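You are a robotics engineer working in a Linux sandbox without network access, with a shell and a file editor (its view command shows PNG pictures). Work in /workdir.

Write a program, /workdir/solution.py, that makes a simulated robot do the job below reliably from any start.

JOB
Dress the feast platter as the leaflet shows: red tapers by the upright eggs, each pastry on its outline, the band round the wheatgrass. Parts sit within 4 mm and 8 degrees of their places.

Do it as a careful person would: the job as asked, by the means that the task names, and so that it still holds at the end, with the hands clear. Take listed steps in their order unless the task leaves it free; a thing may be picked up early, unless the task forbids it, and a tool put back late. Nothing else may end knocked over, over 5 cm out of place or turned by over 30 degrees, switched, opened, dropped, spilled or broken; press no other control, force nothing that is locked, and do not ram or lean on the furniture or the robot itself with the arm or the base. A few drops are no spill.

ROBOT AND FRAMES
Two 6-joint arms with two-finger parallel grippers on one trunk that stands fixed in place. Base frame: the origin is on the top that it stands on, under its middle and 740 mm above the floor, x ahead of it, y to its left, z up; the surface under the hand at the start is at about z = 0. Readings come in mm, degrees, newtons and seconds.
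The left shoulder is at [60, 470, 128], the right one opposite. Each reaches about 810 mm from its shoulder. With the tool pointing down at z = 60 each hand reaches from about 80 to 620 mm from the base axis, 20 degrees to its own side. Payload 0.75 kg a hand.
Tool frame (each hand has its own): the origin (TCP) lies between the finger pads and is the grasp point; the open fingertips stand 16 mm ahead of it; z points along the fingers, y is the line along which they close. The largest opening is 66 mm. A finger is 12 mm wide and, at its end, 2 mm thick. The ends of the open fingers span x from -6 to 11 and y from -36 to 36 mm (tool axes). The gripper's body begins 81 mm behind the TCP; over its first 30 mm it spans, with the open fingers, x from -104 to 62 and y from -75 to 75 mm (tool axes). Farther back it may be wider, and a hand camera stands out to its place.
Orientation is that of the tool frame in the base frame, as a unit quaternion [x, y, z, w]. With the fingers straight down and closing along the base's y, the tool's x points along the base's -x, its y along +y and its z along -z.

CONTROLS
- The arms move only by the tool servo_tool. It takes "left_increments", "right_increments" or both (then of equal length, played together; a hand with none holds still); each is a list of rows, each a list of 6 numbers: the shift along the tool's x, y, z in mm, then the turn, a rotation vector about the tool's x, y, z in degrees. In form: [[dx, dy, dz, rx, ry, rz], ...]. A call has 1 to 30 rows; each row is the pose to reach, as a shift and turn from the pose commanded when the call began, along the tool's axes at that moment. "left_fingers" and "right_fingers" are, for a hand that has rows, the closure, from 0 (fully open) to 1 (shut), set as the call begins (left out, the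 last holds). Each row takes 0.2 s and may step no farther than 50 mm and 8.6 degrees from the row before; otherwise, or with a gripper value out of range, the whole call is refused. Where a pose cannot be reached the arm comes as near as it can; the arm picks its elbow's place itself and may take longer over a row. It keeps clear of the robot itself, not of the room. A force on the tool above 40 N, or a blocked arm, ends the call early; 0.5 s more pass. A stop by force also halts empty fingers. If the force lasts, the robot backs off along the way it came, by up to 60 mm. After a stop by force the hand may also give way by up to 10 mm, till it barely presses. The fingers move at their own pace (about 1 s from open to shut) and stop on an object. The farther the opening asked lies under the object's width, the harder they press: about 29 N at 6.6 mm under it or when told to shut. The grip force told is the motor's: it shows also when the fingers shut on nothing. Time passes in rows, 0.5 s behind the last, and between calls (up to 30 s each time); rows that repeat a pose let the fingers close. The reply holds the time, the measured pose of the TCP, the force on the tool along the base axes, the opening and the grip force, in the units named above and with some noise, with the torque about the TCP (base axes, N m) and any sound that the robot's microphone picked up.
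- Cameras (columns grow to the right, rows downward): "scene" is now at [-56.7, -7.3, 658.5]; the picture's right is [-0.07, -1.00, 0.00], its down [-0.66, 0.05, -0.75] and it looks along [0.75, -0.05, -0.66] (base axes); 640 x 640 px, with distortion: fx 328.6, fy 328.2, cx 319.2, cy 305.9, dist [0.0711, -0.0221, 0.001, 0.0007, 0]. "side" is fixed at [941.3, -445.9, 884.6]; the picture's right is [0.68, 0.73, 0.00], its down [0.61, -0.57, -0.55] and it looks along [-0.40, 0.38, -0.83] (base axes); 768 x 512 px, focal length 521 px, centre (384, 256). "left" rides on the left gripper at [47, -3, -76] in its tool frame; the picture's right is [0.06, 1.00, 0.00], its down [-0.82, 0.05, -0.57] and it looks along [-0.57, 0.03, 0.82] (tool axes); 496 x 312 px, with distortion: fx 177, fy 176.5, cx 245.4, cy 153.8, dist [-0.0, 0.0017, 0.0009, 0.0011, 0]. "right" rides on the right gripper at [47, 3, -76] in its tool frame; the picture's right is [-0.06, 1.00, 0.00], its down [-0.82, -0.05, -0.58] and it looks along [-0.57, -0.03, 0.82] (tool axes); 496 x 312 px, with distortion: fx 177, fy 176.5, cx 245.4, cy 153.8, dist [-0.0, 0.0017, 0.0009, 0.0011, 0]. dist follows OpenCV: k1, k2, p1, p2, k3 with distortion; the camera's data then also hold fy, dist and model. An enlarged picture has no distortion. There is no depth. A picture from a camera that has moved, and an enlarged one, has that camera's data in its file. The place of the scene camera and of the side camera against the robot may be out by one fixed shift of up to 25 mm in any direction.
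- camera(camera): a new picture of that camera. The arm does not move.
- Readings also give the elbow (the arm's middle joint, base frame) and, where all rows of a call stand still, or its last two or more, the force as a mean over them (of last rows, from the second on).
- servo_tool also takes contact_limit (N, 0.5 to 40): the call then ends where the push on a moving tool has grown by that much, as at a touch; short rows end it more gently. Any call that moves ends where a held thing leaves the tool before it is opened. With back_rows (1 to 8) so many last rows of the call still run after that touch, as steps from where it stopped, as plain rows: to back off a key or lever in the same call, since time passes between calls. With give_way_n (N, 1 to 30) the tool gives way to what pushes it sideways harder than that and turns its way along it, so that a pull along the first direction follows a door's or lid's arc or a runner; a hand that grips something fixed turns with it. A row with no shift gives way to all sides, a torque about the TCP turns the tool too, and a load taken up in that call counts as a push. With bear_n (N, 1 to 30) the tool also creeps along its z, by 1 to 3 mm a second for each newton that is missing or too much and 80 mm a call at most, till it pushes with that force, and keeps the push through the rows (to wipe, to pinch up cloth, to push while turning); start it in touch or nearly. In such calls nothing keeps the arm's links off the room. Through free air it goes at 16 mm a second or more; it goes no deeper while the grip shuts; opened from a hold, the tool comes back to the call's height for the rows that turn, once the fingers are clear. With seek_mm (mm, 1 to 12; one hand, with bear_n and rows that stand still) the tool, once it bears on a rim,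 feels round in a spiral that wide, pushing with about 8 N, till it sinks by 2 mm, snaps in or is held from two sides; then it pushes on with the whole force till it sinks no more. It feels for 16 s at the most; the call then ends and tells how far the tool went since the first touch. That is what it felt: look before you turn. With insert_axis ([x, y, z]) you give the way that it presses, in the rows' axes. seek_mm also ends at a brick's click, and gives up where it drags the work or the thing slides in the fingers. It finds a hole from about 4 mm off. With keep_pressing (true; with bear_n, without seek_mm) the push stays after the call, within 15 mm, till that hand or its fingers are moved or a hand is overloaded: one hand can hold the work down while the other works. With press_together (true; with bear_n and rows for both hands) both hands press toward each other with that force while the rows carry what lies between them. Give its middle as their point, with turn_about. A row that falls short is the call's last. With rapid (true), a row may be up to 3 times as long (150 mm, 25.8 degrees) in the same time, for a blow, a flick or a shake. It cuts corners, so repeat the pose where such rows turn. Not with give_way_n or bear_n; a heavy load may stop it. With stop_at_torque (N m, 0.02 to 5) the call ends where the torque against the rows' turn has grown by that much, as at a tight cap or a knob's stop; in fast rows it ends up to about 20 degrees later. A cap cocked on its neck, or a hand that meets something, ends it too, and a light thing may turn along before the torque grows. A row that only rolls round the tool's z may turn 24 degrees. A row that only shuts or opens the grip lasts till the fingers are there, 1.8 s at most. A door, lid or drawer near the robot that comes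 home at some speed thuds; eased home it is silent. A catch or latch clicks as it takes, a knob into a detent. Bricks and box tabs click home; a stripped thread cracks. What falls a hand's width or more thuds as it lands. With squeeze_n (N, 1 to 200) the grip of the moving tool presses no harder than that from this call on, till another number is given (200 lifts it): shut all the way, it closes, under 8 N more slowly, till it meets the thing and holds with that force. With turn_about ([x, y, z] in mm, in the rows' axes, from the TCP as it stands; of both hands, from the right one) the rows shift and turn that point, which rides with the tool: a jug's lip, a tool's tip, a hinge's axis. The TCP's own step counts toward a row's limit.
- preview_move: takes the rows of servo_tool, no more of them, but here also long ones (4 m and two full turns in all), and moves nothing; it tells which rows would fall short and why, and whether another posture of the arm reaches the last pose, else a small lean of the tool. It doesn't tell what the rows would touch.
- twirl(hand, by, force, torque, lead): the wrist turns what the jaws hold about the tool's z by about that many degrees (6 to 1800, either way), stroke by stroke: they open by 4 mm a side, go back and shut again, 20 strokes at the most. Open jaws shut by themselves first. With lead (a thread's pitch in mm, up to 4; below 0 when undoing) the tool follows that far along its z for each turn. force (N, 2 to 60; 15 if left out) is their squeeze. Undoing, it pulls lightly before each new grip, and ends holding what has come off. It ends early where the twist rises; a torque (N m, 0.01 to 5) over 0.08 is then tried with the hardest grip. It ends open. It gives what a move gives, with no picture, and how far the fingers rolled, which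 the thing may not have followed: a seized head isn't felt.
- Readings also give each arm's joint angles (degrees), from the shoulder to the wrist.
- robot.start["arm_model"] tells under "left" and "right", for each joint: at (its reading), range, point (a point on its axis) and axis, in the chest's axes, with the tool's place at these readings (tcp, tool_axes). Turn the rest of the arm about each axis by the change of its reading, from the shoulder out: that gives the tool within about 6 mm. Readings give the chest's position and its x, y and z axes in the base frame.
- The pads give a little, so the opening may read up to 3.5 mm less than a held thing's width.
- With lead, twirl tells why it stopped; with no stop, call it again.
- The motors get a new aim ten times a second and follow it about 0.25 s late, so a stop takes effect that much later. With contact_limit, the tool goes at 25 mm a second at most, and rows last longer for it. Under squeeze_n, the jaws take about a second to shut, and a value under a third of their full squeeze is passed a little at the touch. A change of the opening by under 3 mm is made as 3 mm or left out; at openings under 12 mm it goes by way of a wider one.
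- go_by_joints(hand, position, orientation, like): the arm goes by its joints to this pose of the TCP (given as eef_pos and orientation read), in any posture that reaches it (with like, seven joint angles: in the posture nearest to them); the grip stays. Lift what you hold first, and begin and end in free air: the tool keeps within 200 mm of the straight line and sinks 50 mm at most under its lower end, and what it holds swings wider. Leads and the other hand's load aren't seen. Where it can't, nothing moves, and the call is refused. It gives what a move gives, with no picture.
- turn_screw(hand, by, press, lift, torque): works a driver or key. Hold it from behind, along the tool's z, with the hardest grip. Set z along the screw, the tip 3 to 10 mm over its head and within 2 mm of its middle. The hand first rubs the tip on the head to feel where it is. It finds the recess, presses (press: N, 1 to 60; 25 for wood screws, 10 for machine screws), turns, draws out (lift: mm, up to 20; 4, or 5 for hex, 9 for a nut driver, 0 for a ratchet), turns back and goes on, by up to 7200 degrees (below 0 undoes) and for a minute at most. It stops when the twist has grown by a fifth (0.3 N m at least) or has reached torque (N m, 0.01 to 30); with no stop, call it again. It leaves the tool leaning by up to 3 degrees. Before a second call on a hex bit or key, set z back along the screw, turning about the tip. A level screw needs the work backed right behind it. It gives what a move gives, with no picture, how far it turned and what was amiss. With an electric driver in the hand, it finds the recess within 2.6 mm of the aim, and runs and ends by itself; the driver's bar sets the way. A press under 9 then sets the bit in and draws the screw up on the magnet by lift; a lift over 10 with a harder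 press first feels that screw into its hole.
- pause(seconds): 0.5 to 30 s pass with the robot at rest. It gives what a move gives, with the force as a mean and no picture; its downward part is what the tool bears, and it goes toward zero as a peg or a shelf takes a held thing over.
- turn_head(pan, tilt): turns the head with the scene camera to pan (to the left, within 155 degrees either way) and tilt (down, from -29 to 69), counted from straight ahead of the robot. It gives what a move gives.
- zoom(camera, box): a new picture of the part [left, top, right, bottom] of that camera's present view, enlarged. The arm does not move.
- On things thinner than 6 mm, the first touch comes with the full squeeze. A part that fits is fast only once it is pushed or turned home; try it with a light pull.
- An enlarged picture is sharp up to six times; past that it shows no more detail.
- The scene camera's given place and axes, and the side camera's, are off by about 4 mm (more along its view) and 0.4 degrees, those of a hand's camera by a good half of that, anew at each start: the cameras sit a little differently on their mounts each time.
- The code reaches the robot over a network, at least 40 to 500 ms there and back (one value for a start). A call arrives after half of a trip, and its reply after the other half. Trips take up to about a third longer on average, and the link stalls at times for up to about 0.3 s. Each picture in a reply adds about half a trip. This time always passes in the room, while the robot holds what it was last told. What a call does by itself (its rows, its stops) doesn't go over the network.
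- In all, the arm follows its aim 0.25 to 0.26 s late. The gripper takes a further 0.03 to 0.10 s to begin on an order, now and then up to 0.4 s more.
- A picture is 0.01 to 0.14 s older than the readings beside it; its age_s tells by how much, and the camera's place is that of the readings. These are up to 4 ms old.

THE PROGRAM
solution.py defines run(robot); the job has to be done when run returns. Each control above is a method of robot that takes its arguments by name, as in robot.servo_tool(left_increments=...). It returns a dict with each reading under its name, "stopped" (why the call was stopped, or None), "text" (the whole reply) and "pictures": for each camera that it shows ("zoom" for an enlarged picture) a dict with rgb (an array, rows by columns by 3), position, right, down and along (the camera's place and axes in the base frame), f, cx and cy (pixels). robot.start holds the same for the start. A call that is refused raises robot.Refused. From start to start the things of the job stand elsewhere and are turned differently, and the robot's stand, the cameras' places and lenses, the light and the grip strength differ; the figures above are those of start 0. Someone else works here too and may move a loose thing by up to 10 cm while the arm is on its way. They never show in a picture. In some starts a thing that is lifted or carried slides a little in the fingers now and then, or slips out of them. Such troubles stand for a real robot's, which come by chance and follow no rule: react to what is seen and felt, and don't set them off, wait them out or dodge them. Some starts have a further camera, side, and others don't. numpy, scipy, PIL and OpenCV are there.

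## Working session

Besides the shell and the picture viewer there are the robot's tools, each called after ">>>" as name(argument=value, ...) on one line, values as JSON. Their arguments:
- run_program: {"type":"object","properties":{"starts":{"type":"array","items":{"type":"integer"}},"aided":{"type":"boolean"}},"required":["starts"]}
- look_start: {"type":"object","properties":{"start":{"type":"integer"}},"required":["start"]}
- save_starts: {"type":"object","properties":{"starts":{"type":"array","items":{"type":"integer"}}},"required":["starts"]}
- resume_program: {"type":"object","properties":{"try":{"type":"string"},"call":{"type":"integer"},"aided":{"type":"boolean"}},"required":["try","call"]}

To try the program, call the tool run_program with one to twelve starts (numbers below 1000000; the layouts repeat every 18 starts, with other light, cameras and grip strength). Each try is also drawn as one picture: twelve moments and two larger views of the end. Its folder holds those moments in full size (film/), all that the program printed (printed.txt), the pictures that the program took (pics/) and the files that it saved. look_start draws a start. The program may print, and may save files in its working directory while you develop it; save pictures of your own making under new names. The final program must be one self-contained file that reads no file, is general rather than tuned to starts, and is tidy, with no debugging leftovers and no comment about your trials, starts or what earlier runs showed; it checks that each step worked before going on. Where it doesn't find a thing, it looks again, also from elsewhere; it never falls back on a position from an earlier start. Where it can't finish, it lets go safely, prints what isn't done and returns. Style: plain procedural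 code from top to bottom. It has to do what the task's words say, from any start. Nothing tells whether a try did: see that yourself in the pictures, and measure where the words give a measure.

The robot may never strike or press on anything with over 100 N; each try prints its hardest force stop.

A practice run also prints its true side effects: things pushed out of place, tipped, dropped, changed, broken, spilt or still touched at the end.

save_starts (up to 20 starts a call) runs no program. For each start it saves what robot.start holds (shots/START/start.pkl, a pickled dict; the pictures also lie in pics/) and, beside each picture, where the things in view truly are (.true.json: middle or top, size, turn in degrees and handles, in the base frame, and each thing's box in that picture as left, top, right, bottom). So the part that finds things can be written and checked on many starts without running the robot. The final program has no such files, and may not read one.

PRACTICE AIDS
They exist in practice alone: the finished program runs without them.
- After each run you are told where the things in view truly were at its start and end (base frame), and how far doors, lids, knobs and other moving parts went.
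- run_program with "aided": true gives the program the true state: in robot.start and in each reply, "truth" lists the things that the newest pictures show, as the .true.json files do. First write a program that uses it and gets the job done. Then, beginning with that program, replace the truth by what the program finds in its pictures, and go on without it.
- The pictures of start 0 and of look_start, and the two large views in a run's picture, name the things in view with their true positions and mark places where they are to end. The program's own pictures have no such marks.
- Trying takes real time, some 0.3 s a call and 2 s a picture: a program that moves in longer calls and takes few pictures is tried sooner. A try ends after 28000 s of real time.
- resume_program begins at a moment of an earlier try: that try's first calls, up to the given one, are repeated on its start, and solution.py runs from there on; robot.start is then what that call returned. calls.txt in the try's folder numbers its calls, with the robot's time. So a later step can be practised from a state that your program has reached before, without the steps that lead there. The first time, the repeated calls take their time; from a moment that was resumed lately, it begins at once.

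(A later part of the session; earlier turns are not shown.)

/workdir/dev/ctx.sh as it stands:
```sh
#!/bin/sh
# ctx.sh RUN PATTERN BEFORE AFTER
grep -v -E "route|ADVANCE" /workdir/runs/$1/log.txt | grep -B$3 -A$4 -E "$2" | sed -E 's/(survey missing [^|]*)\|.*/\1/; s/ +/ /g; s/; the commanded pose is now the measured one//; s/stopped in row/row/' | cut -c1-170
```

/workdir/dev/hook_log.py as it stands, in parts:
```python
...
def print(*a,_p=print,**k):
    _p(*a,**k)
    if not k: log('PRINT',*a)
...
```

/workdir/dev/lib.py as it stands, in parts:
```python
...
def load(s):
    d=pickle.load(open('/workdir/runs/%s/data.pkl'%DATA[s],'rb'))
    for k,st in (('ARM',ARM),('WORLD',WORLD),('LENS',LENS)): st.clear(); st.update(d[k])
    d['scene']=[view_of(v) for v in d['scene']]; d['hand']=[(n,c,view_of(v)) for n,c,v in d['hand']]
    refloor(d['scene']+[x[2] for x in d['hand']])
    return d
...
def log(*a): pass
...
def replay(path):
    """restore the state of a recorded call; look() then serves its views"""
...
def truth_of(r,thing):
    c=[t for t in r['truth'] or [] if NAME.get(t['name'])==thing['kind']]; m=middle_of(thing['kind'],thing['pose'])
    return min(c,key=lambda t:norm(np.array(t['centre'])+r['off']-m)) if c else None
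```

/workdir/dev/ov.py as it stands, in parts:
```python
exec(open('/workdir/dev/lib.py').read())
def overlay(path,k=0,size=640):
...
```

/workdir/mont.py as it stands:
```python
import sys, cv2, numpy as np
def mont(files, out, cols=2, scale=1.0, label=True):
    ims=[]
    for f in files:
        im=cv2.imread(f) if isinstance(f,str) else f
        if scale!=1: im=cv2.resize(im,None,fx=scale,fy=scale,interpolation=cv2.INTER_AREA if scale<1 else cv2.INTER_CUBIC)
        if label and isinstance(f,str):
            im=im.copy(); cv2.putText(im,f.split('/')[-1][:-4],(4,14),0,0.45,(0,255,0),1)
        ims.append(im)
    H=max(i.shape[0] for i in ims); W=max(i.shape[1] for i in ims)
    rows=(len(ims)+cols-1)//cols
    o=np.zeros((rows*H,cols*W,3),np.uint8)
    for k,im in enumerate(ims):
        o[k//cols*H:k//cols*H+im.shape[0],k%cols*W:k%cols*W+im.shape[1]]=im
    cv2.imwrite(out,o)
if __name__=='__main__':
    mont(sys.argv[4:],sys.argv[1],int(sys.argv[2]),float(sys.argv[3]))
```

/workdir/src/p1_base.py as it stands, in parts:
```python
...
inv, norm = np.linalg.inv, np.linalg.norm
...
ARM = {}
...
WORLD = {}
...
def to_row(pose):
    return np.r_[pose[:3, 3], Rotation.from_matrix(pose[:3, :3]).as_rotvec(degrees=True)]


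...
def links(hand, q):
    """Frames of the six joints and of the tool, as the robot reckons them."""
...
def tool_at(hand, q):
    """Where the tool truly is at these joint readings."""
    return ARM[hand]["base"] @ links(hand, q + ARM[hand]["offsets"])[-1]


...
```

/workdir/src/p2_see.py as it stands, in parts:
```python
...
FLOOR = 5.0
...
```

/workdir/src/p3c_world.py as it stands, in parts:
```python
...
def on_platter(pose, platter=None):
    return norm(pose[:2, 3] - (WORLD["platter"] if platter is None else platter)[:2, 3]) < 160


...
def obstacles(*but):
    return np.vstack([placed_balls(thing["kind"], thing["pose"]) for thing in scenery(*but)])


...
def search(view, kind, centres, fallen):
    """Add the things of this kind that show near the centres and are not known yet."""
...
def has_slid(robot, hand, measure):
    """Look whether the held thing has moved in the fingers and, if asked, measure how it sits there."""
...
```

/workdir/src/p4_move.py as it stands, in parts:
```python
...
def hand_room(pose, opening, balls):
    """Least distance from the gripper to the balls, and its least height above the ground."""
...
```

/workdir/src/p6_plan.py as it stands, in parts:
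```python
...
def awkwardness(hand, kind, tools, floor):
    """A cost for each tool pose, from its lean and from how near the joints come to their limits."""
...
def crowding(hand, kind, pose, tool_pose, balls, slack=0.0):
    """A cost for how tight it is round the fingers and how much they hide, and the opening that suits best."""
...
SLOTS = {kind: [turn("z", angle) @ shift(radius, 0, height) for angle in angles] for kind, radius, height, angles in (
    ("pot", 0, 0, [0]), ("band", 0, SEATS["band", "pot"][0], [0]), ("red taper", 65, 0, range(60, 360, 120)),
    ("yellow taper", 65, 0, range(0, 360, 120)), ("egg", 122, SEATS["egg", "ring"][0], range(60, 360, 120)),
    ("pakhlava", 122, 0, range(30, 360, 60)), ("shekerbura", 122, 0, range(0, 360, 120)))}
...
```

View /tmp/a.png

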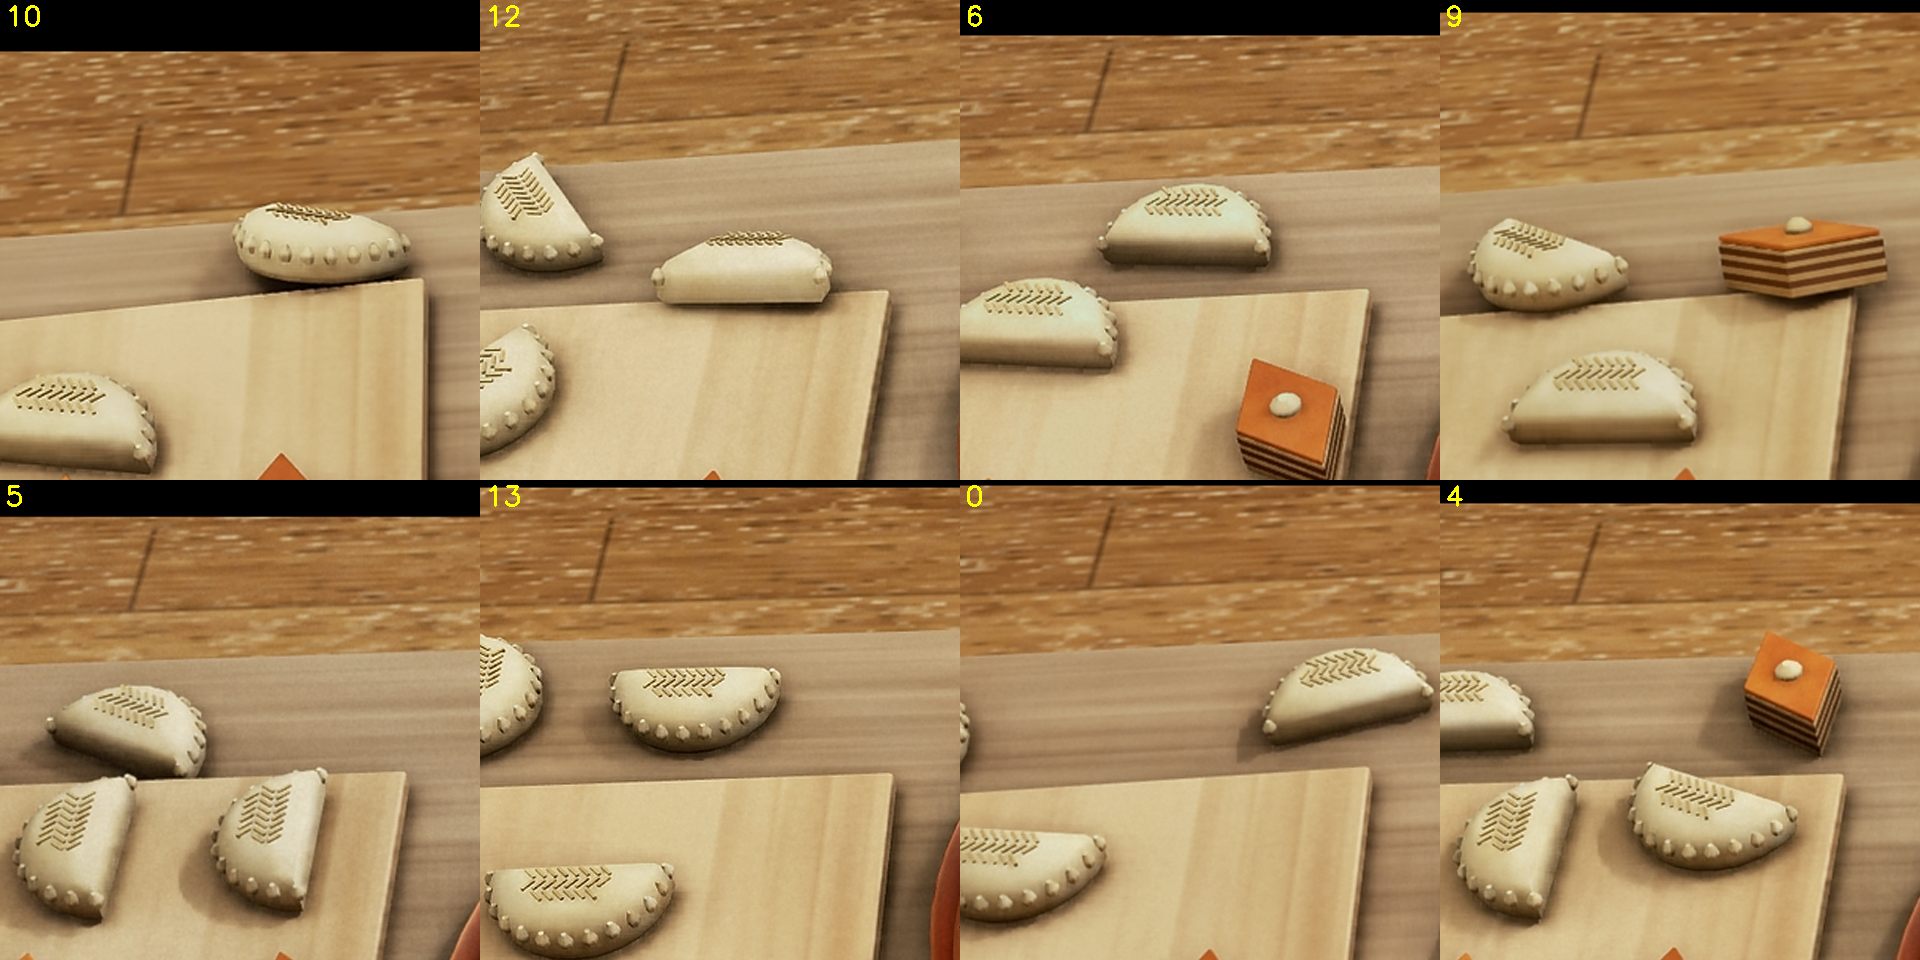

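```bash
cd /workdir; cat > dev/evalrun.py <<'E'
# evalrun.py RUN... : true placement errors from the last truth seen (aided runs)
import sys,pickle,glob,numpy as np
def ev(d):
    recs=sorted(glob.glob(d+'/rec*_find_platter.pkl'))
    T=pickle.load(open(recs[-1],'rb'))['truth']
    if not T: return 'no truth'
    P=[t for t in T if 'platter' in t['name']][0]; c=np.array(P['centre'][:2]); out=[]
    for t in T:
        if t is P: continue
        n=t['name']; v=np.array(t['centre'][:2])-c; r=np.hypot(*v); a=np.degrees(np.arctan2(v[1],v[0]))-P['yaw']
        if r>165: out.append('%s OFF'%n); continue
        R,ph,per={'wheatgrass pot':(0,0,360),'red band':(0,0,360),'red taper':(65,30,60),'yellow taper':(65,30,60),'feast egg':(122,30,60),'saffron pakhlava':(122,0,60)}.get(n,(122,30,60))
        da=(a-ph+per/2)%per-per/2; e=np.hypot(r-R,R*np.radians(da))
        s='%s %.1f/t%d'%(n.split()[-1][:3],e,t['tilt'])
        if 'pakh' in n: s+='/y%.0f'%((t['yaw']-(a+P['yaw']-da)+90)%180-90)
        out.append(s)
    return ' '.join(out)
for d in sys.argv[1:]: print(d[-8:],ev(d))
E
python dev/evalrun.py runs/016_start{2,4,5,8,12,13,0,6,10,11} runs/015_start3; cat runs/016_start2/printed.txt | tail -5 | cut -c1-600
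```

```text
6_start2 pot 1.0/t0 ban 1.0/t0 tap 1.6/t0 tap 0.5/t0 tap 1.0/t0 tap 2.0/t0 tap 0.7/t0 tap 1.1/t0 egg 0.6/t0 egg 0.7/t1 egg 0.9/t2 pak 0.6/t0/y-2 pak 0.4/t0/y0 pak 0.5/t0/y0 pak 0.9/t0/y-1
6_start4 pot 0.0/t0 ban 1.4/t0 tap 0.1/t0 tap 0.6/t0 tap 1.0/t0 tap 0.5/t0 tap 1.0/t0 tap 0.9/t0 egg 0.1/t1 egg 0.7/t0 egg 0.5/t0 pak 0.1/t0/y-1 pak 0.3/t0/y0 pak 1.0/t0/y0 pak 0.9/t0/y0
6_start5 pot 0.0/t0 ban 1.0/t0 tap 0.5/t0 tap 1.2/t0 tap 0.6/t0 tap 1.0/t0 tap 1.2/t0 tap 0.6/t0 egg 0.3/t0 egg 0.6/t2 egg 0.4/t0 pak 0.6/t0/y-1 pak 2.7/t0/y0 pak 0.7/t0/y0 pak 0.8/t0/y0
6_start8 pot 0.0/t0 ban 1.0/t0 tap 1.0/t0 tap 1.6/t0 tap 1.9/t0 tap 1.0/t0 tap 0.7/t0 tap 1.1/t0 egg 1.5/t0 egg 1.4/t1 egg 0.6/t1 pak 0.8/t0/y0 pak 2.8/t0/y0 pak 0.8/t0/y0 pak 1.8/t0/y-1
_start12 pot 1.0/t0 ban 1.0/t0 tap 1.0/t0 tap 0.9/t0 tap 0.1/t0 tap 0.9/t0 tap 1.0/t0 tap 1.0/t0 egg 0.3/t3 egg 0.1/t0 egg 1.0/t0 pak 0.9/t0/y1 pak 1.1/t0/y1 pak 1.1/t0/y1 pak 1.4/t0/y1
_start13 pot 1.4/t0 ban 1.4/t0 tap 1.0/t0 tap 0.6/t0 tap 1.2/t0 tap 1.2/t0 tap 0.5/t0 tap 0.6/t0 egg 0.4/t1 egg 0.3/t1 egg 0.8/t0 pak 1.5/t0/y-1 pak 0.4/t0/y1 pak 0.6/t0/y0 pak 0.3/t0/y1
6_start0 pot 1.0/t0 ban 0.0/t0 tap 1.1/t0 tap 0.4/t0 tap 1.9/t0 tap 1.3/t0 tap 1.1/t0 tap 0.8/t0 egg 0.8/t0 feast egg OFF egg 0.1/t0 pak 2.9/t0/y0 pak 0.6/t0/y0 pak 2.1/t0/y1 pak 1.7/t0/y1
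6_start6 pot 0.0/t0 ban 1.4/t0 tap 0.4/t0 tap 0.5/t0 tap 0.9/t0 tap 0.9/t0 tap 1.9/t0 tap 0.9/t0 egg 1.1/t1 egg 1.0/t0 egg 1.5/t2 saffron pakhlava OFF saffron pakhlava OFF saffron pakhlava OFF saffron pakhlava OFF
_start10 pot 1.4/t0 ban 1.0/t0 tap 0.5/t0 tap 1.2/t0 tap 1.5/t0 tap 0.8/t0 tap 2.0/t0 tap 1.3/t0 egg 1.3/t0 egg 1.7/t1 egg 0.6/t1 pak 1.5/t0/y0 pak 2.4/t0/y1 pak 0.4/t0/y-1 pak 2.1/t0/y-1
_start11 pot 0.0/t0 ban 1.0/t0 tap 1.6/t0 tap 1.8/t0 tap 1.1/t0 tap 1.1/t0 tap 1.0/t0 tap 1.6/t0 egg 0.5/t0 feast egg OFF egg 0.6/t0 pak 1.0/t0/y-1 pak 1.9/t0/y-1 pak 0.9/t0/y-1 pak 1.4/t0/y0
5_start3 pot 0.0/t0 ban 1.0/t0 tap 0.5/t0 tap 1.5/t0 tap 0.3/t0 tap 1.2/t0 tap 1.6/t0 tap 0.6/t0 egg 1.0/t0 egg 0.8/t0 egg 0.3/t1 pak 1.9/t0/y-1 pak 1.0/t0/y0 pak 1.3/t0/y0 pak 2.7/t0/y0
Trouble: a move was stopped: stopped in row 5 (left hand): the held thing left the tool; the commanded pose is now the measured one
Trouble: the pakhlava is not in the hand
Trouble: turning the platter was stopped: stopped in row 23 (right hand): the held thing left the tool; the commanded pose is now the measured one
Trouble: a move was stopped: stopped in row 6 (left hand): the held thing left the tool; the commanded pose is now the measured one
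The platter is dressed.
```

```bash
cd /workdir; for s in 5 8 0 10; do grep survey runs/016_start$s/log.txt | tail -1 | sed -E 's/.*egg [0-9.\/]* //'; done; dev/ctx.sh 016_start8 "fingers \{'left': \((4|5)[0-9]\.0" 4 1 | grep -E "lower|survey|held" | head -40; cat > /tmp/t.py <<'E'
exec(open('/workdir/dev/lib.py').read())
for s in (5,8,0,10,2,12):
    r=replay(sorted(glob.glob('runs/016_start%d/rec*_find_platter.pkl'%s))[-1]); T=r['truth']
    P=T[0]; out=[]
    for t in WORLD['things']:
        if t['kind']=='pakhlava' and on_platter(t['pose']):
            tr=truth_of(r,t); v=np.array(tr['centre'][:2])-P['centre'][:2]; mine=(t['pose'][:3,3]-WORLD['platter'][:3,3])[:2]
            if norm(v-mine)<10:
                sl=min(((WORLD['platter']@x) for x in SLOTS['pakhlava']),key=lambda p:norm(p[:3,3]-t['pose'][:3,3]))
                g=(sl[:3,3]-WORLD['platter'][:3,3])[:2]
                out.append('true %s mine %s'%((v-g)@sl[:2,:2],(mine-g)@sl[:2,:2]))
    print(s,' | '.join(out))
E
python /tmp/t.py
```

```text
pak 1.0/2 pak 1.1/1 pak 2.8/3 pak 2.7/2 pak 1.0/3 pak 1.2/2 she 1.7/1 she 1.2/0 she 0.6/0
pak 0.9/2 pak 0.9/2 pak 1.8/3 pak 1.0/0 pak 1.2/1 pak 1.3/2 she 1.6/2 she 1.0/0 she 2.2/1
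she 0.4/0
pak 1.3/2 pak 1.1/2 pak 1.2/1 pak 1.1/1 pak 1.6/1 she 0.4/1 she 1.7/1 red 0.8/1
 664/255 1212s lower 9 True [ 0.1 -0.7 0.4] 0.6 deg
 666/256 1214s held l0.82/1.0 gap 34.8 moved [0. 0. 0.] [ 0. 0. -0.] 
 666/256 1214s lower 1.5 True [-0.3 -1. 0.8] 0.3 deg
 672/258 1226s survey missing {} 
 722/273 1343s lower 9 True [-0.7 -0.2 0.8] 0.2 deg
 724/274 1345s held l0.80/1.0 gap 34.2 moved [-0. 0. 0.] [-0. 0. -0.] 
 724/274 1345s lower 1.5 True [ 0.5 -1. 1.2] 0.2 deg
 729/276 1355s survey missing {} 
 783/293 1445s lower 9 True [-0.8 -0. -1.5] 0.4 deg
 785/294 1447s held l0.56/1.0 gap 34.8 moved [-0. 0. -0.] [ 0. -0. 0.] 
 785/294 1447s lower 1.5 True [0.8 0.3 0.3] 0.2 deg
 790/295 1459s survey missing {} 
5 true [0.1 1.1] mine [0.3 1.2] | true [0.2 3.1] mine [0.9 2.9] | true [0.6 0.4] mine [ 0.2 -0.6] | true [ 0.6 -0.2] mine [1.  0.2]
8 true [0.3 0.1] mine [1.1 0.3] | true [ 1.5 -1.5] mine [ 0.9 -0.6] | true [ 0.9 -0.7] mine [1.1 0.6] | true [-0.8  0.7] mine [0.3 0.6]
0 true [ 0.6 -1.2] mine [ 1.2 -0.7] | true [ 1.7 -0.3] mine [ 1.9 -0.2] | true [0.3 0.2] mine [-0.2  0.7] | true [-0.4  1.4] mine [-0.4  0.8]
10 true [ 1.7 -1.3] mine [ 0.8 -0.9] | true [ 0.1 -0. ] mine [0.2 1.3] | true [-1.1 -0.7] mine [-0.7 -0.8] | true [2.1 0.7] mine [1.6 0.4]
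2 true [-0.5 -0.1] mine [0.1 0.8] | true [ 0.2 -0.9] mine [ 1.3 -0.5] | true [ 0.9 -0.4] mine [0.5 0.6] | true [0.1 0.1] mine [-0.4  1. ]
12 true [-0.2 -1.2] mine [-0.6 -0.2] | true [-0.  -1.2] mine [-0.1 -1.1] | true [ 0.7 -0.7] mine [ 1.1 -0.4] | true [ 1.3 -0.7] mine [ 1.3 -1.9]
```

```bash
cd /workdir; ls runs/016_start5 | grep -E "rec06[56]"; cat > /tmp/t.py <<'E'
exec(open('/workdir/dev/lib.py').read())
r=replay('runs/016_start5/rec0665_has_slid.pkl'); has_slid(None,'left',True); t=ARM['left']['held']; kind=t['kind']
print(to_row(inv(t['in_hand'])), inv(t['in_hand'])[:3,2])
balls=obstacles(t)
for sl in SLOTS[kind]:
    g=WORLD['platter']@sl; T=g@inv(t['in_hand'])
    print(g[:3,3],awkwardness('left',kind,T[None],FLOOR),crowding('left',kind,g,T,balls,2.5),[np.round(hand_room(T,o,balls),1) for o in (44,49,55)])
E
python /tmp/t.py; dev/ctx.sh 016_start6 "in the way" 12 8; dev/ctx.sh 016_start2 "not in the hand" 10 3;  dev/ctx.sh 016_start9 "slipped" 8 3
```

```text
rec0650_has_slid.pkl
rec0652_has_slid.pkl
rec0656_find_platter.pkl
rec0656_survey.pkl
rec0659_inspect.pkl
rec0665_has_slid.pkl
[   3.8   -2.    18.6 -124.4 -124.     5.5] [-0.1  0.  -1. ]
[411.3 -92.2   5. ] [inf] (inf, 66.0) [array([6.4, 0.3]), array([4.1, 0. ]), array([ 1.3, -0.3])]
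[621.5 -71.1   5. ] [inf] (np.float64(inf), 66.0) [array([6.2, 0.3]), array([4., 0.]), array([ 1.4, -0.3])]
[498.1 100.5   5. ] [0.] (np.float64(inf), 66.0) [array([6.1, 0.3]), array([4.2, 0. ]), array([ 1.4, -0.3])]
 238/103 480s fingers {'right': (26.1, 25.9, 0.1)}
 245/108 485s survey missing {} 
 245/108 485s plan yellow taper [ 444.7 -424.1 10. ] ('lean 30 30 open 31 25 final 1', [[1.4, 1.3], [0.2, 0.2]])
 247/109 494s inspect True change [ 0.4 -0.4 -0.1 0.2 0.1 2.8] err [ 0.7 0.7 -1.3] tilt 0/0
 247/109 494s plan yellow taper [ 445.1 -424.6 9.9] ('lean 30 30 open 31 25 final 1', [[1.0, 1.3], [0.2, 0.2]])
 249/109 499s settle [-0.9 0.8 -1.1] n 0 F [0.6 0.1 3.8]
 250/109 500s settle [-0.5 0.4 -0.9] n 0 F [ 1. -0.8 2.3]
 251/109 504s fingers {'right': (0.0, 11.0, 12.2)}
 254/111 507s held r0.46/0.8 s0.81/0.8 gap 11.0 moved [-0.6 -0.1 -0.3] [ 0.3 0.6 -0.3] err [ 1.2 0.8 -0.9] tilt 1/1
 254/111 507s plan yellow taper [ 446. -425. 71.4] ('lean 30 31 open None 31 final 1', [[0.0, 2.4], [0.0, 0.0]])
 258/114 513s held r0.51/0.9 s0.89/0.6 gap 11.0 moved [ 0.5 0.1 -0.2] [-0.1 -0.1 -0. ] err [-0.1 0.2 -0.4] tilt 0/1
 265/114 525s settle [ 2.7 1. 10.6] n 6 F [-10.9 -5.5 -1.5]
 265/114 525s PRINT Trouble: something is in the way of the yellow taper
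 267/114 528s fingers {'right': (0.0, 11.0, 12.1)}
 267/114 528s plan yellow taper [580.5 -69. 65.9] ('lean 31 30 open None 31 final 1', [[0.0, 2.0], [0.0, 0.0]])
 272/117 537s held r0.37/0.9 s0.81/0.8 r0.38/1.0 r0.25/1.0 s0.82/0.8 gap 11.0 moved [-0.5 -0.1 -0.1] [-0.2 -0.5 0.2] err [ 1.1 0.8 -0.7] tilt 1/1
 273/117 541s settle [0.4 0.2 1.5] n 0 F [ 1.5 -0.8 2.5]
 274/118 541s held r0.36/0.9 r0.35/1.0 r0.21/1.0 gap 11.0 moved [ 0. -0. -0.] [0. 0. 0.] err [ 2.1 0.4 -0.8] tilt 0/1
 274/118 541s lower 22 True [0.4 0.2 1.5] 0.2 deg
 275/118 543s settle [ 0.4 -0.2 0.9] n 0 F [ 1.1 -0.7 3.1]
 276/119 543s held r0.36/0.9 r0.37/0.9 r0.24/1.0 gap 11.0 moved [ 0. 0. -0.] [ 0. 0. -0.] err [ 0.8 0.1 -0.3] tilt 0/1
 714/264 1374s survey missing {} 
 714/264 1374s plan pakhlava [690. 347. 0.1] ('lean 17 17 open 53.2 53.2 final 1', [[2.1, 1.1], [0.7, 0.7]])
 716/265 1383s inspect True change [-0.1 -0.2 0.3 -0.5 0.3 -0.2] 
 716/265 1383s plan pakhlava [690.3 347.1 0.3] ('lean 18 17 open 53.2 53.2 final 1', [[1.4, 1.1], [0.7, 0.7]])
 718/265 1386s settle [ 0.2 0. -0.2] n 0 F [19.5 -4.8 0. ]
 720/265 1390s settle [-0.6 0.1 -1.3] n 1 F [ 4.1 -1.3 0.6]
 721/265 1393s fingers {'left': (0.0, 35.9, 3.2)}
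 724/267 1395s held SLID l0.35/0.9 s0.30/0.6 l0.46/0.9 l0.58/1.0 s0.38/0.6 gap 35.4 moved [0.1 0. 0.6] [-1.7 -2.3 -6.3] 
 724/267 1395s plan pakhlava [692.7 344.5 39.3] ('lean 18 14 open None 47.2 final 0', [[0.0, 4.8, 0.4, 0.9], [0.0, 0.0, 0.3, 0.3]])
 725/267 1401s STOPPED row 11 (left hand): the held thing left the tool
 728/268 1404s PRINT Trouble: the pakhlava is not in the hand
 729/268 1407s fingers {'left': (0.0, 0.0, 21.4)}
 730/268 1409s fingers {'left': (10.0, 10.0, 0.0)}
 736/271 1416s survey missing {} 
 985/458 1666s inspect True change [-0.1 0.2 0.4 -0.6 -0.1 -0.1] 
 985/458 1666s plan shekerbura [577. 256.5 10.4] ('lean 10 9 open 55 55 final 1', [[0.6, 0.4], [0.3, 0.3]])
 987/458 1668s settle [0.1 0.1 1.4] n 0 F [ 3.5 -1.4 3.1]
 988/458 1670s settle [-0.1 -0.4 0.9] n 0 F [ 3.7 -0.8 3.4]
 989/458 1673s fingers {'left': (0.0, 34.8, 2.2)}
 992/460 1675s held l0.74/1.0 s0.25/0.2 gap 34.8 moved [-0.3 0.7 -0.1] [ 0.4 -0. -0.4] 
 992/460 1675s plan shekerbura [577.1 256.8 45.7] ('lean 10 9 open None 49 final 1', [[0.0, 5.6], [0.0, 0.0]])
 993/460 1680s STOPPED row 11 (left hand): the held thing left the tool
 993/460 1680s PRINT Trouble: the shekerbura slipped out
 994/460 1681s fingers {'left': (0.0, 0.2, 0.1)}
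 995/460 1683s fingers {'left': (10.2, 10.3, 0.1)}
1003/465 1690s survey missing {} 
```

```bash
cd /workdir; cat > /tmp/t.py <<'E'
exec(open('/workdir/dev/lib.py').read())
np.set_printoptions(precision=2)
r=replay(sorted(glob.glob('runs/016_start6/rec025*_has_slid.pkl'))[-1])
M=pickle.load(open('runs/016_start6/moves.pkl','rb'))
print(ARM['right']['offsets'])
for m in M:
    if 254<=m[0]<=265: print(m[0],m[2],m[3],'sent',m[6],'q',m[7],'tool',tool_at(m[1],m[7])[:3,3])
# statistics of settle over all runs
import re
for f in sorted(glob.glob('runs/016_start*/log.txt')):
    L=[l for l in open(f) if ' settle ' in l]; n=np.array([int(re.search(r' n (\d+)',l)[1]) for l in L]); e=np.array([[float(x) for x in re.search(r'settle \[(.*?)\]',l)[1].split()] for l in L])
    print(f[5:16],len(L),np.bincount(n),'big:',[tuple(x) for x in e[(norm(e[:,:2],axis=1)>2)|(abs(e[:,2])>3)].tolist()])
E
python /tmp/t.py
```

```text
[ 0.73 -0.39 -0.32 -1.92  0.93 -0.26]
255 False 21 sent [ 29.16  53.03  27.22  26.11  79.15 -51.72] q [ 29.2   53.46  27.96  25.84  79.04 -51.73] tool [579.87 -72.42 130.51]
259 False 6 sent [ 29.04  52.    36.9   27.05  71.75 -55.23] q [ 29.08  53.33  37.13  26.79  71.89 -55.17] tool [580.02 -73.15  82.91]
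260 True 1 sent [ 29.07  51.01  36.34  26.84  71.83 -55.27] q [ 29.1   53.21  36.74  26.43  72.03 -54.94] tool [581.07 -73.46  86.02]
261 True 1 sent [ 29.08  50.51  36.67  27.05  71.7  -55.34] q [ 29.1   52.95  37.05  26.45  71.65 -55.11] tool [581.57 -73.24  87.42]
262 True 1 sent [ 29.12  51.07  35.69  27.02  72.39 -54.88] q [ 29.1   53.1   36.69  26.64  71.89 -55.04] tool [581.36 -72.54  88.  ]
263 True 1 sent [ 29.14  51.42  35.1   26.62  72.81 -54.75] q [ 29.11  53.07  36.41  26.6   72.17 -54.89] tool [581.28 -72.56  89.79]
264 True 1 sent [ 29.16  51.59  34.89  26.51  72.83 -54.8 ] q [ 29.11  53.07  36.41  26.6   72.17 -54.89] tool [581.28 -72.56  89.79]
265 True 1 sent [ 29.16  51.67  34.89  26.41  72.83 -54.82] q [ 29.11  53.08  34.1   26.24  73.64 -54.63] tool [583.02 -72.23 102.26]
016_start0/ 124 [67 28 16  4  4  2  3] big: [(6.5, 4.3, 11.3), (1.0, -1.8, 1.6)]
016_start10 127 [47 27 25  9  7  6  6] big: [(2.2, -0.7, 5.7)]
016_start11 128 [52 37 20  5  0  5  9] big: [(-1.6, -2.2, -3.3), (1.2, -0.5, 4.5), (2.8, -1.2, 1.6), (1.6, -0.7, 3.6)]
016_start12 137 [53 38 19 14  6  5  2] big: [(-0.1, 0.9, -3.1)]
016_start13 107 [63 15 13  8  0  2  6] big: [(-0.2, -0.2, -3.5), (1.2, -0.5, 5.9)]
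016_start2/ 118 [44 30 26  6  3  8  1] big: [(1.8, -0.9, 2.5), (-0.8, 0.6, -4.5)]
016_start4/ 124 [57 30 21  4  5  5  2] big: [(3.4, 4.0, -0.7)]
016_start5/ 120 [54 37 20  6  2  1] big: []
016_start6/ 357 [285  36  25   3   4   3   1] big: [(2.7, 1.0, 10.6)]
016_start7/ 57 [33 11  9  1  0  1  2] big: []
016_start8/ 109 [59 27  7  4  1  5  6] big: [(1.9, 1.5, 1.5)]
016_start9/ 84 [49 23  7  1  1  1  2] big: []
```

```bash
cd /workdir; dev/ctx.sh 016_start0 "settle \[ *6.5" 7 8; echo; dev/ctx.sh 016_start4 "settle \[ *3.4" 6 6; echo;  dev/ctx.sh 016_start10 "settle \[ *2.2 +-0.7" 5 5; echo; dev/ctx.sh 016_start13 "settle \[ *1.2 +-0.5 +5.9" 4 4
```

```text
left_wrist_torque: [-0.04, -0.22, 0.06]
left_finger_gap: 16.3
left_finger_force: 0.1
left_joint angles: [32.3, 51.5, 0.0, 47.
 706/331 1191s fingers {'left': (16.0, 16.3, 0.1), 'right': (16.0, 16.0, 0.1)}
 708/332 1193s stroke -60 got -58.9 centre [-2.2 3.2] [(147, 14), (283, 14)]
 712/333 1204s settle [-1.1 0.1 -0.8] n 0 F [-6.1 8.6 0.8]
 715/333 1207s settle [ 6.5 4.3 11.3] n 3 F [9.7 1.9 0.9]
 716/333 1210s fingers {'left': (0.0, 6.1, 24.7), 'right': (0.0, 0.0, 0.1)}
 718/333 1217s fingers {'left': (16.0, 15.6, 0.3), 'right': (16.0, 14.3, 0.1)}
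 720/334 1219s platter moved [-4.1 4.1 2. ]
 720/334 1219s stroke -61 got -55.8 centre [ 2.3 -11. ] [(144, 14), (272, 28)]
 728/340 1230s survey missing {} 
 728/340 1230s plan egg [ 632.4 -151.2 36.5] ('lean 18 11 open 61 61 final 1', [[4.4, 0.1], [0.0, 0.0]])
 733/341 1245s inspect False change [0. 0. 0. 0. 0. 0.] err [-1.8 1. -0.5] tilt 101/0
 733/341 1245s PRINT Trouble: the egg is no longer where it was

 703/262 1416s settle [0.9 0. 0.6] n 2 F [2.6 3.1 2. ]
 704/262 1418s STOPPED row 2 (left hand): the held thing left the tool
 704/262 1418s fingers {'left': (0.0, 0.0, 13.3), 'right': (0.0, 5.5, 16.8)}
 706/262 1427s fingers {'left': (16.0, 16.0, 0.1), 'right': (16.0, 16.0, 0.7)}
 710/265 1429s platter moved [-79. -29.6 -28.9]
 710/265 1429s stroke 68 got 38.0 centre [80.8 -4.8] [(75, 28), (219, 14)]
 719/266 1447s settle [ 3.4 4. -0.7] n 5 F [ 6.1 -3.7 -2.7]
 719/266 1447s settle [-0.2 -0.1 -0.2] n 0 F [-5.8 -3.7 2.1]
 720/266 1450s fingers {'left': (0.0, 7.8, 20.8), 'right': (0.0, 7.8, 18.5)}
 722/266 1456s fingers {'left': (16.0, 16.5, 0.2), 'right': (16.0, 16.0, 0.1)}
 724/267 1457s platter moved [0.8 0.7 0.4]
 724/267 1457s stroke 30 got 29.1 centre [-26.9 1.8] [(113, 28), (233, 28)]
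 727/268 1469s survey missing {} 

 581/227 1010s plan pakhlava [512.7 209.5 43.8] ('lean 10 10 open None 53.2 final 1', [[0.0, 0.3], [0.0, 0.0]])
 585/230 1014s held l0.80/1.0 s0.72/0.9 gap 33.9 moved [-0.2 0. 0.5] [ 0.1 -0. -0.2] err [-1.4 -0.6 -3.7] tilt 1/2
 592/230 1024s settle [ 0.6 0. -0. ] n 6 F [12.1 -6.6 -0.6]
 593/231 1024s held l0.84/1.0 gap 33.9 moved [-0. 0. 0.] [-0. 0. -0.] err [-1.3 0.1 -3.8] tilt 1/2
 593/231 1024s lower 9 True [ 0.6 0. -0. ] 0.9 deg
 596/231 1028s settle [ 2.2 -0.7 5.7] n 2 F [ 2.1 -0.8 2.3]
 597/232 1028s held l0.85/1.0 gap 33.9 moved [ 0. 0. -0.] [-0. -0. -0.] err [-0.7 -0.7 -3.5] tilt 1/1
 597/232 1028s lower 1.5 False [ 2.2 -0.7 5.7] 0.7 deg
 597/232 1028s plan pakhlava [512.2 209.3 17.2] ('lean 11 10 open None 53.2 final 1', [[0.0, 0.2], [0.0, 0.0]])
 601/235 1029s held l0.86/1.0 s0.73/0.9 gap 33.9 moved [-0.2 -0.3 -0.2] [ 0.2 -0. 0.1] err [-0.5 -0.7 -3.3] tilt 1/2
 608/235 1039s settle [ 0.1 -0.7 0.5] n 6 F [ 6.6 -3.5 -2.7]

 764/290 1356s fingers {'left': (0.0, 34.7, 3.8)}
 767/292 1358s held l0.76/1.0 s0.62/0.5 gap 34.7 moved [-0.8 0.4 0.3] [-0.4 -0.3 0. ] 
 767/292 1358s plan shekerbura [433.6 330.2 44.9] ('lean 25 24 open None 49 final 1', [[0.0, 3.1], [0.0, 0.0]])
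 771/295 1363s held l0.82/1.0 s0.45/0.2 gap 34.7 moved [ 0.2 0.2 -0.3] [-0.4 0.1 0.3] 
 778/295 1372s settle [ 1.2 -0.5 5.9] n 6 F [-14.3 9.9 -0.8]
 779/296 1372s held l0.83/1.0 gap 34.7 moved [-0. 0. 0.] [0. 0. 0.] 
 779/296 1372s lower 9 False [ 1.2 -0.5 5.9] 0.5 deg
 779/296 1372s plan shekerbura [607.9 69.5 19.9] ('lean 24 24 open None 49 final 1', [[0.0, 2.8], [0.0, 0.0]])
 783/299 1374s held l0.83/1.0 s0.49/0.3 gap 34.7 moved [ 0.2 0.1 -0.1] [0. 0.1 0. ] 
```

```bash
cd /workdir; cat > /tmp/t.py <<'E'
exec(open('/workdir/dev/lib.py').read())
np.set_printoptions(precision=2)
for s,a,b in ((0,711,715),(10,586,596),(13,772,778)):
    M=pickle.load(open('runs/016_start%d/moves.pkl'%s,'rb'))
    for m in M:
        if a<=m[0]<=b: print(m[0],m[1][0],int(m[2]),m[3],'sent',m[6][1:5],'q',m[7][1:5],'q-sent',(m[7]-m[6])[1:5],'z %.1f sent %.1f'%(links(m[1],m[7])[-1][2,3],links(m[1],m[6])[-1][2,3]))
    print()
X=[]
for s in (0,2,4,5,6,7,8,9,10,11,12,13):
    for m in pickle.load(open('runs/016_start%d/moves.pkl'%s,'rb')):
        if m[2]: X.append(np.r_[m[7][2],(m[6]-m[4])[1:3],(m[7]-m[5])[1:3],(m[5]-m[4])[1:3],(m[7]-m[6])[1:3]])
X=np.array(X); print(len(X))
for lo,hi in ((20,30),(30,35),(35,40),(40,50),(50,65),(65,150)):
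    k=(X[:,0]>=lo)&(X[:,0]<hi); print(lo,hi,k.sum(),'q3-sent pct',np.percentile(X[k,8],[1,10,50,90,99]),'q2-sent',np.percentile(X[k,7],[1,10,50,90,99]),'|dq3|',np.percentile(abs(X[k,4]),[50,90,99]))
E
python /tmp/t.py; grep -c "^" runs/016_start0/calls.txt; sed -n 711,716p runs/016_start0/calls.txt | cut -c1-400
```

```text
712 l 0 4 sent [32.73 81.06 -5.58 52.58] q [33.18 81.9  -5.49 53.03] q-sent [0.46 0.84 0.09 0.45] z 24.3 sent 33.5
712 r 0 4 sent [36.87 78.47 32.69 59.05] q [37.89 74.81 30.83 62.48] q-sent [ 1.02 -3.66 -1.86  3.43] z 36.3 sent 29.4
713 r 1 1 sent [35.7  78.17 32.63 59.37] q [37.89 74.76 30.82 62.52] q-sent [ 2.18 -3.41 -1.81  3.15] z 36.5 sent 41.6
714 r 1 1 sent [35.16 78.17 32.63 59.38] q [37.9  74.69 30.63 62.2 ] q-sent [ 2.75 -3.48 -1.99  2.83] z 36.5 sent 46.8
715 r 1 1 sent [34.84 78.15 32.59 59.31] q [37.85 74.77 30.63 61.98] q-sent [ 3.   -3.38 -1.96  2.67] z 36.6 sent 49.7

586 l 0 6 sent [34.68 72.54  9.13 71.13] q [33.86 72.53  9.23 71.11] q-sent [-0.83 -0.01  0.11 -0.02] z 61.9 sent 54.4
587 l 1 1 sent [35.01 72.72  9.2  71.22] q [34.24 72.67  9.26 71.07] q-sent [-0.77 -0.05  0.06 -0.15] z 57.8 sent 50.6
588 l 1 1 sent [35.09 72.78  9.23 71.35] q [34.56 72.61  9.27 71.45] q-sent [-0.54 -0.17  0.03  0.1 ] z 55.2 sent 49.6
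589 l 1 1 sent [34.34 73.4   9.45 70.45] q [34.52 72.98  9.46 70.64] q-sent [ 0.18 -0.42  0.01  0.19] z 53.8 sent 53.3
590 l 1 1 sent [33.94 73.53  9.3  70.17] q [34.5  73.04  9.46 70.58] q-sent [ 0.56 -0.49  0.16  0.41] z 53.7 sent 56.1
591 l 1 1 sent [33.73 73.58  9.22 70.12] q [34.48 73.41  9.3  70.22] q-sent [ 0.75 -0.17  0.08  0.1 ] z 51.9 sent 57.7
592 l 1 1 sent [33.62 73.68  9.48 70.08] q [34.52 73.57  9.32 70.08] q-sent [ 0.9  -0.1  -0.16  0.  ] z 50.8 sent 58.4
594 l 0 2 sent [35.24 72.32  9.35 70.19] q [34.49 73.13  9.48 70.04] q-sent [-0.75  0.81  0.12 -0.15] z 53.4 sent 50.7
595 l 1 1 sent [35.58 72.94  9.23 70.19] q [34.85 73.03  9.3  69.91] q-sent [-0.73  0.09  0.07 -0.28] z 50.6 sent 44.4
596 l 1 1 sent [35.66 73.2   9.3  70.32] q [35.03 73.    9.23 70.19] q-sent [-0.63 -0.19 -0.08 -0.14] z 49.1 sent 42.5

772 l 0 4 sent [57.86 33.33  5.02 62.82] q [58.22 33.99  4.9  62.72] q-sent [ 0.36  0.66 -0.12 -0.1 ] z 43.2 sent 51.7
773 l 1 1 sent [57.33 33.63  4.45 62.77] q [58.38 33.65  4.76 63.42] q-sent [1.06 0.02 0.31 0.65] z 42.5 sent 55.9
774 l 1 1 sent [57.14 33.37  4.35 62.71] q [58.31 34.18  4.51 62.67] q-sent [ 1.17  0.81  0.16 -0.04] z 40.8 sent 59.9
775 l 1 1 sent [57.02 33.08  4.67 62.94] q [58.21 33.59  4.41 63.14] q-sent [ 1.19  0.51 -0.26  0.2 ] z 45.3 sent 63.1
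776 l 1 1 sent [56.9  33.56  4.72 62.6 ] q [58.49 33.65  4.96 62.84] q-sent [1.58 0.09 0.25 0.25] z 42.2 sent 61.7
777 l 1 1 sent [56.98 32.68  4.51 63.21] q [58.38 33.34  4.75 63.09] q-sent [ 1.4   0.66  0.24 -0.11] z 45.1 sent 65.8
778 l 1 1 sent [56.97 33.22  4.36 62.89] q [58.35 32.71  4.49 63.71] q-sent [ 1.38 -0.52  0.13  0.82] z 48.7 sent 62.7

1542
20 30 5 q3-sent pct [0.07 0.15 0.31 1.1  1.11] q2-sent [0.5  0.78 1.61 2.05 2.08] |dq3| [0.74 1.19 1.21]
30 35 54 q3-sent pct [-0.74 -0.23  0.76  1.59  2.21] q2-sent [0.51 0.84 1.17 1.5  1.91] |dq3| [0.37 1.16 1.95]
35 40 157 q3-sent pct [-0.77 -0.3   0.47  1.35  1.78] q2-sent [0.53 0.9  1.25 1.79 2.31] |dq3| [0.38 1.17 1.55]
40 50 453 q3-sent pct [-0.64 -0.29  0.36  1.14  1.73] q2-sent [0.51 0.76 1.11 1.47 1.96] |dq3| [0.22 0.8  1.3 ]
50 65 323 q3-sent pct [-0.57 -0.2   0.3   0.92  1.18] q2-sent [0.54 0.71 0.94 1.2  1.37] |dq3| [0.19 0.69 1.11]
65 150 550 q3-sent pct [-0.66 -0.15  0.64  1.01  1.32] q2-sent [-0.45  0.47  0.69  0.95  1.59] |dq3| [0.15 0.49 0.93]
1079
711 1202.3 s zoom
712 1204.2 s servo_tool
713 1205.3 s servo_tool
714 1206.4 s servo_tool
715 1207.4 s servo_tool
716 1209.7 s servo_tool
```

```bash
cd /workdir; for s in 0 2 4 5 6 7 8 9 10 11 12 13; do echo -n "$s: "; python - <<E
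import re
out=[];g=None;st=''
for l in open('runs/016_start$s/log.txt'):
    m=re.search(r"fingers \{'left': \(0.0, ([\d.]+), ([\d.]+)\), 'right': \(0.0, ([\d.]+), ([\d.]+)",l)
    if m: g='%s/%s'%(m[1],m[3]); st=''
    m=re.search(r'STOPPED stopped in row (\d+) \((\w)',l)
    if m and g: out.append(g+'!'+m[2]+m[1]); g=None
    if ' stroke ' in l and g: out.append(g+'@'+l.split('stroke')[1].split()[0]); g=None
print(' '.join(out))
E
done; grep -h -A12 "TEXT" runs/016_start0/log.txt | head -30 | cut -c1-250
```

```text
0: 6.8/8.2@35 7.5/4.8@37 7.1/7.5@-40 7.1/8.2@-43 7.1/8.2@-50 7.5/7.8@-52 6.5/6.5@-60 6.1/0.0@-61 6.5/4.8@57 6.5/7.1@58 6.1/7.8@60 7.5/8.2@57
2: 4.4/5.3@-40 6.1/5.1@-43 4.8/7.1@30 6.8/7.7@32 6.5/7.3@-43 5.3/7.0@-44 5.3/7.1@-46 6.3/7.0@-35 5.8/7.7@-38 8.0/7.3@53 6.1/6.8@55 6.8/7.8!r23 7.7/7.8@59
4: 5.2/5.5@65 7.5/4.5@68 6.8/4.5@60 7.2/6.2@63 7.8/7.0@-45 7.2/7.5@-47 7.5/4.5@-65 7.0/7.5@-33 7.2/8.5@-37 6.5/6.5@65 0.0/5.5@68 7.8/7.8@30 7.0/6.2@50 9.2/8.2@53 7.5/5.2@-45 7.0/8.0@-47 5.2/4.5@-85 7.0/6.5!r19 6.5/8.0@-46
5: 5.5/7.8@45 4.7/7.4@47 4.7/7.8!r21 5.9/7.4@53 7.0/6.6@54 7.0/5.5!l6 7.0/7.8@35 8.6/8.2@38 7.8/6.6@-65 7.4/7.8@-34 8.2/8.2@-36 7.0/7.0!r6 6.6/7.8!r19 6.6/7.8@-47
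6: 7.7/6.5!r18 7.0/7.9@-40 6.0/7.4@53 5.3/7.9@55 6.7/7.7@56
7: 6.1/6.5@55 6.1/6.1@57 7.1/6.5@-54 7.5/6.1@-55
8: 5.0/4.6@-80 6.0/4.8@70 6.2/7.6@-40 7.2/7.0@-42 5.4/8.0@-60 6.2/6.0@-62 7.8/7.2@50 7.2/5.2@51 7.2/7.8@54 9.2/7.6@58
9: 7.4/7.0@27 7.4/7.6@27 7.8/6.1@29 6.7/6.1@-27 7.6/7.8@-27 7.0/4.6@-30 6.7/5.3@-38 6.7/4.6@-28 6.8/7.2@-29 6.8/5.3@-30 7.0/5.3@-32 8.0/5.1@-30 6.7/6.3@-20 8.0/5.7@-21 7.0/7.4@-12 6.5/5.9@-14 8.0/5.3@-40 6.8/4.8@-27 7.6/5.5@-19 7.2/5.3@-20 6.8/6.3@-22
10: 6.4/7.0@40 7.0/8.6@42 7.7/5.8@70 6.7/5.1@72 6.7/7.4!r6 7.0/7.0!r6 6.1/6.4@-57 6.1/7.0@-58 7.7/7.4@-60 5.4/7.0@-60 5.8/8.0@-63 4.8/4.5@74
11: 7.3/5.5!l25 7.3/5.5@45 7.5/5.2@47 7.3/6.8@40 8.3/5.2@60 7.5/5.5!l25 4.7/5.5@-70 5.5/4.4@-73 6.8/4.7@-60 5.7/4.7@60 6.5/7.8@61 5.7/4.7@70 5.2/4.9@73
12: 4.4/4.6@65 5.2/6.5@67 4.4/5.5@60 6.5/8.0@31 6.3/6.9@34 6.5/7.6@-45 7.6/5.5!r5 4.6/4.6@-60 5.2/6.3@-62 4.6/6.1@-60 6.5/5.9!l6 6.3/5.7@50 6.7/5.7@52 5.5/6.3@54 6.9/7.8!l7 5.7/6.7@-59 6.3/8.4@-41 6.5/6.9@-42 6.7/7.8@-45
13: 6.1/4.8@-70 7.8/7.5@-40 8.2/7.5@40 7.1/7.8@42 6.8/8.2@-65 8.2/8.8@-68 7.8/7.1@-50 6.8/4.8@75 5.4/4.8@78 9.2/6.8@56
 706/331 1191s TEXT time: 1191.1
left_eef_pos: [534.7, 122.1, 25.6]
left_orientation: [0.045, 0.993, -0.113, -0.009]
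left_contact_force: [-13.5, 8.5, -0.7]
left_mean force: [-14.75, 9.05, -0.59]
left_wrist_torque: [-0.04, -0.22, 0.06]
left_finger_gap: 16.3
left_finger_force: 0.1
left_joint angles: [32.3, 51.5, 0.0, 47.
 706/331 1191s   fingers {'left': (16.0, 16.3, 0.1), 'right': (16.0, 16.0, 0.1)}
 708/332 1193s  stroke -60 got -58.9 centre [-2.2  3.2] [(147, 14), (283, 14)]
 712/333 1204s   settle [-1.1  0.1 -0.8] n 0 F [-6.1  8.6  0.8]
 715/333 1207s   settle [ 6.5  4.3 11.3] n 3 F [9.7 1.9 0.9]
```

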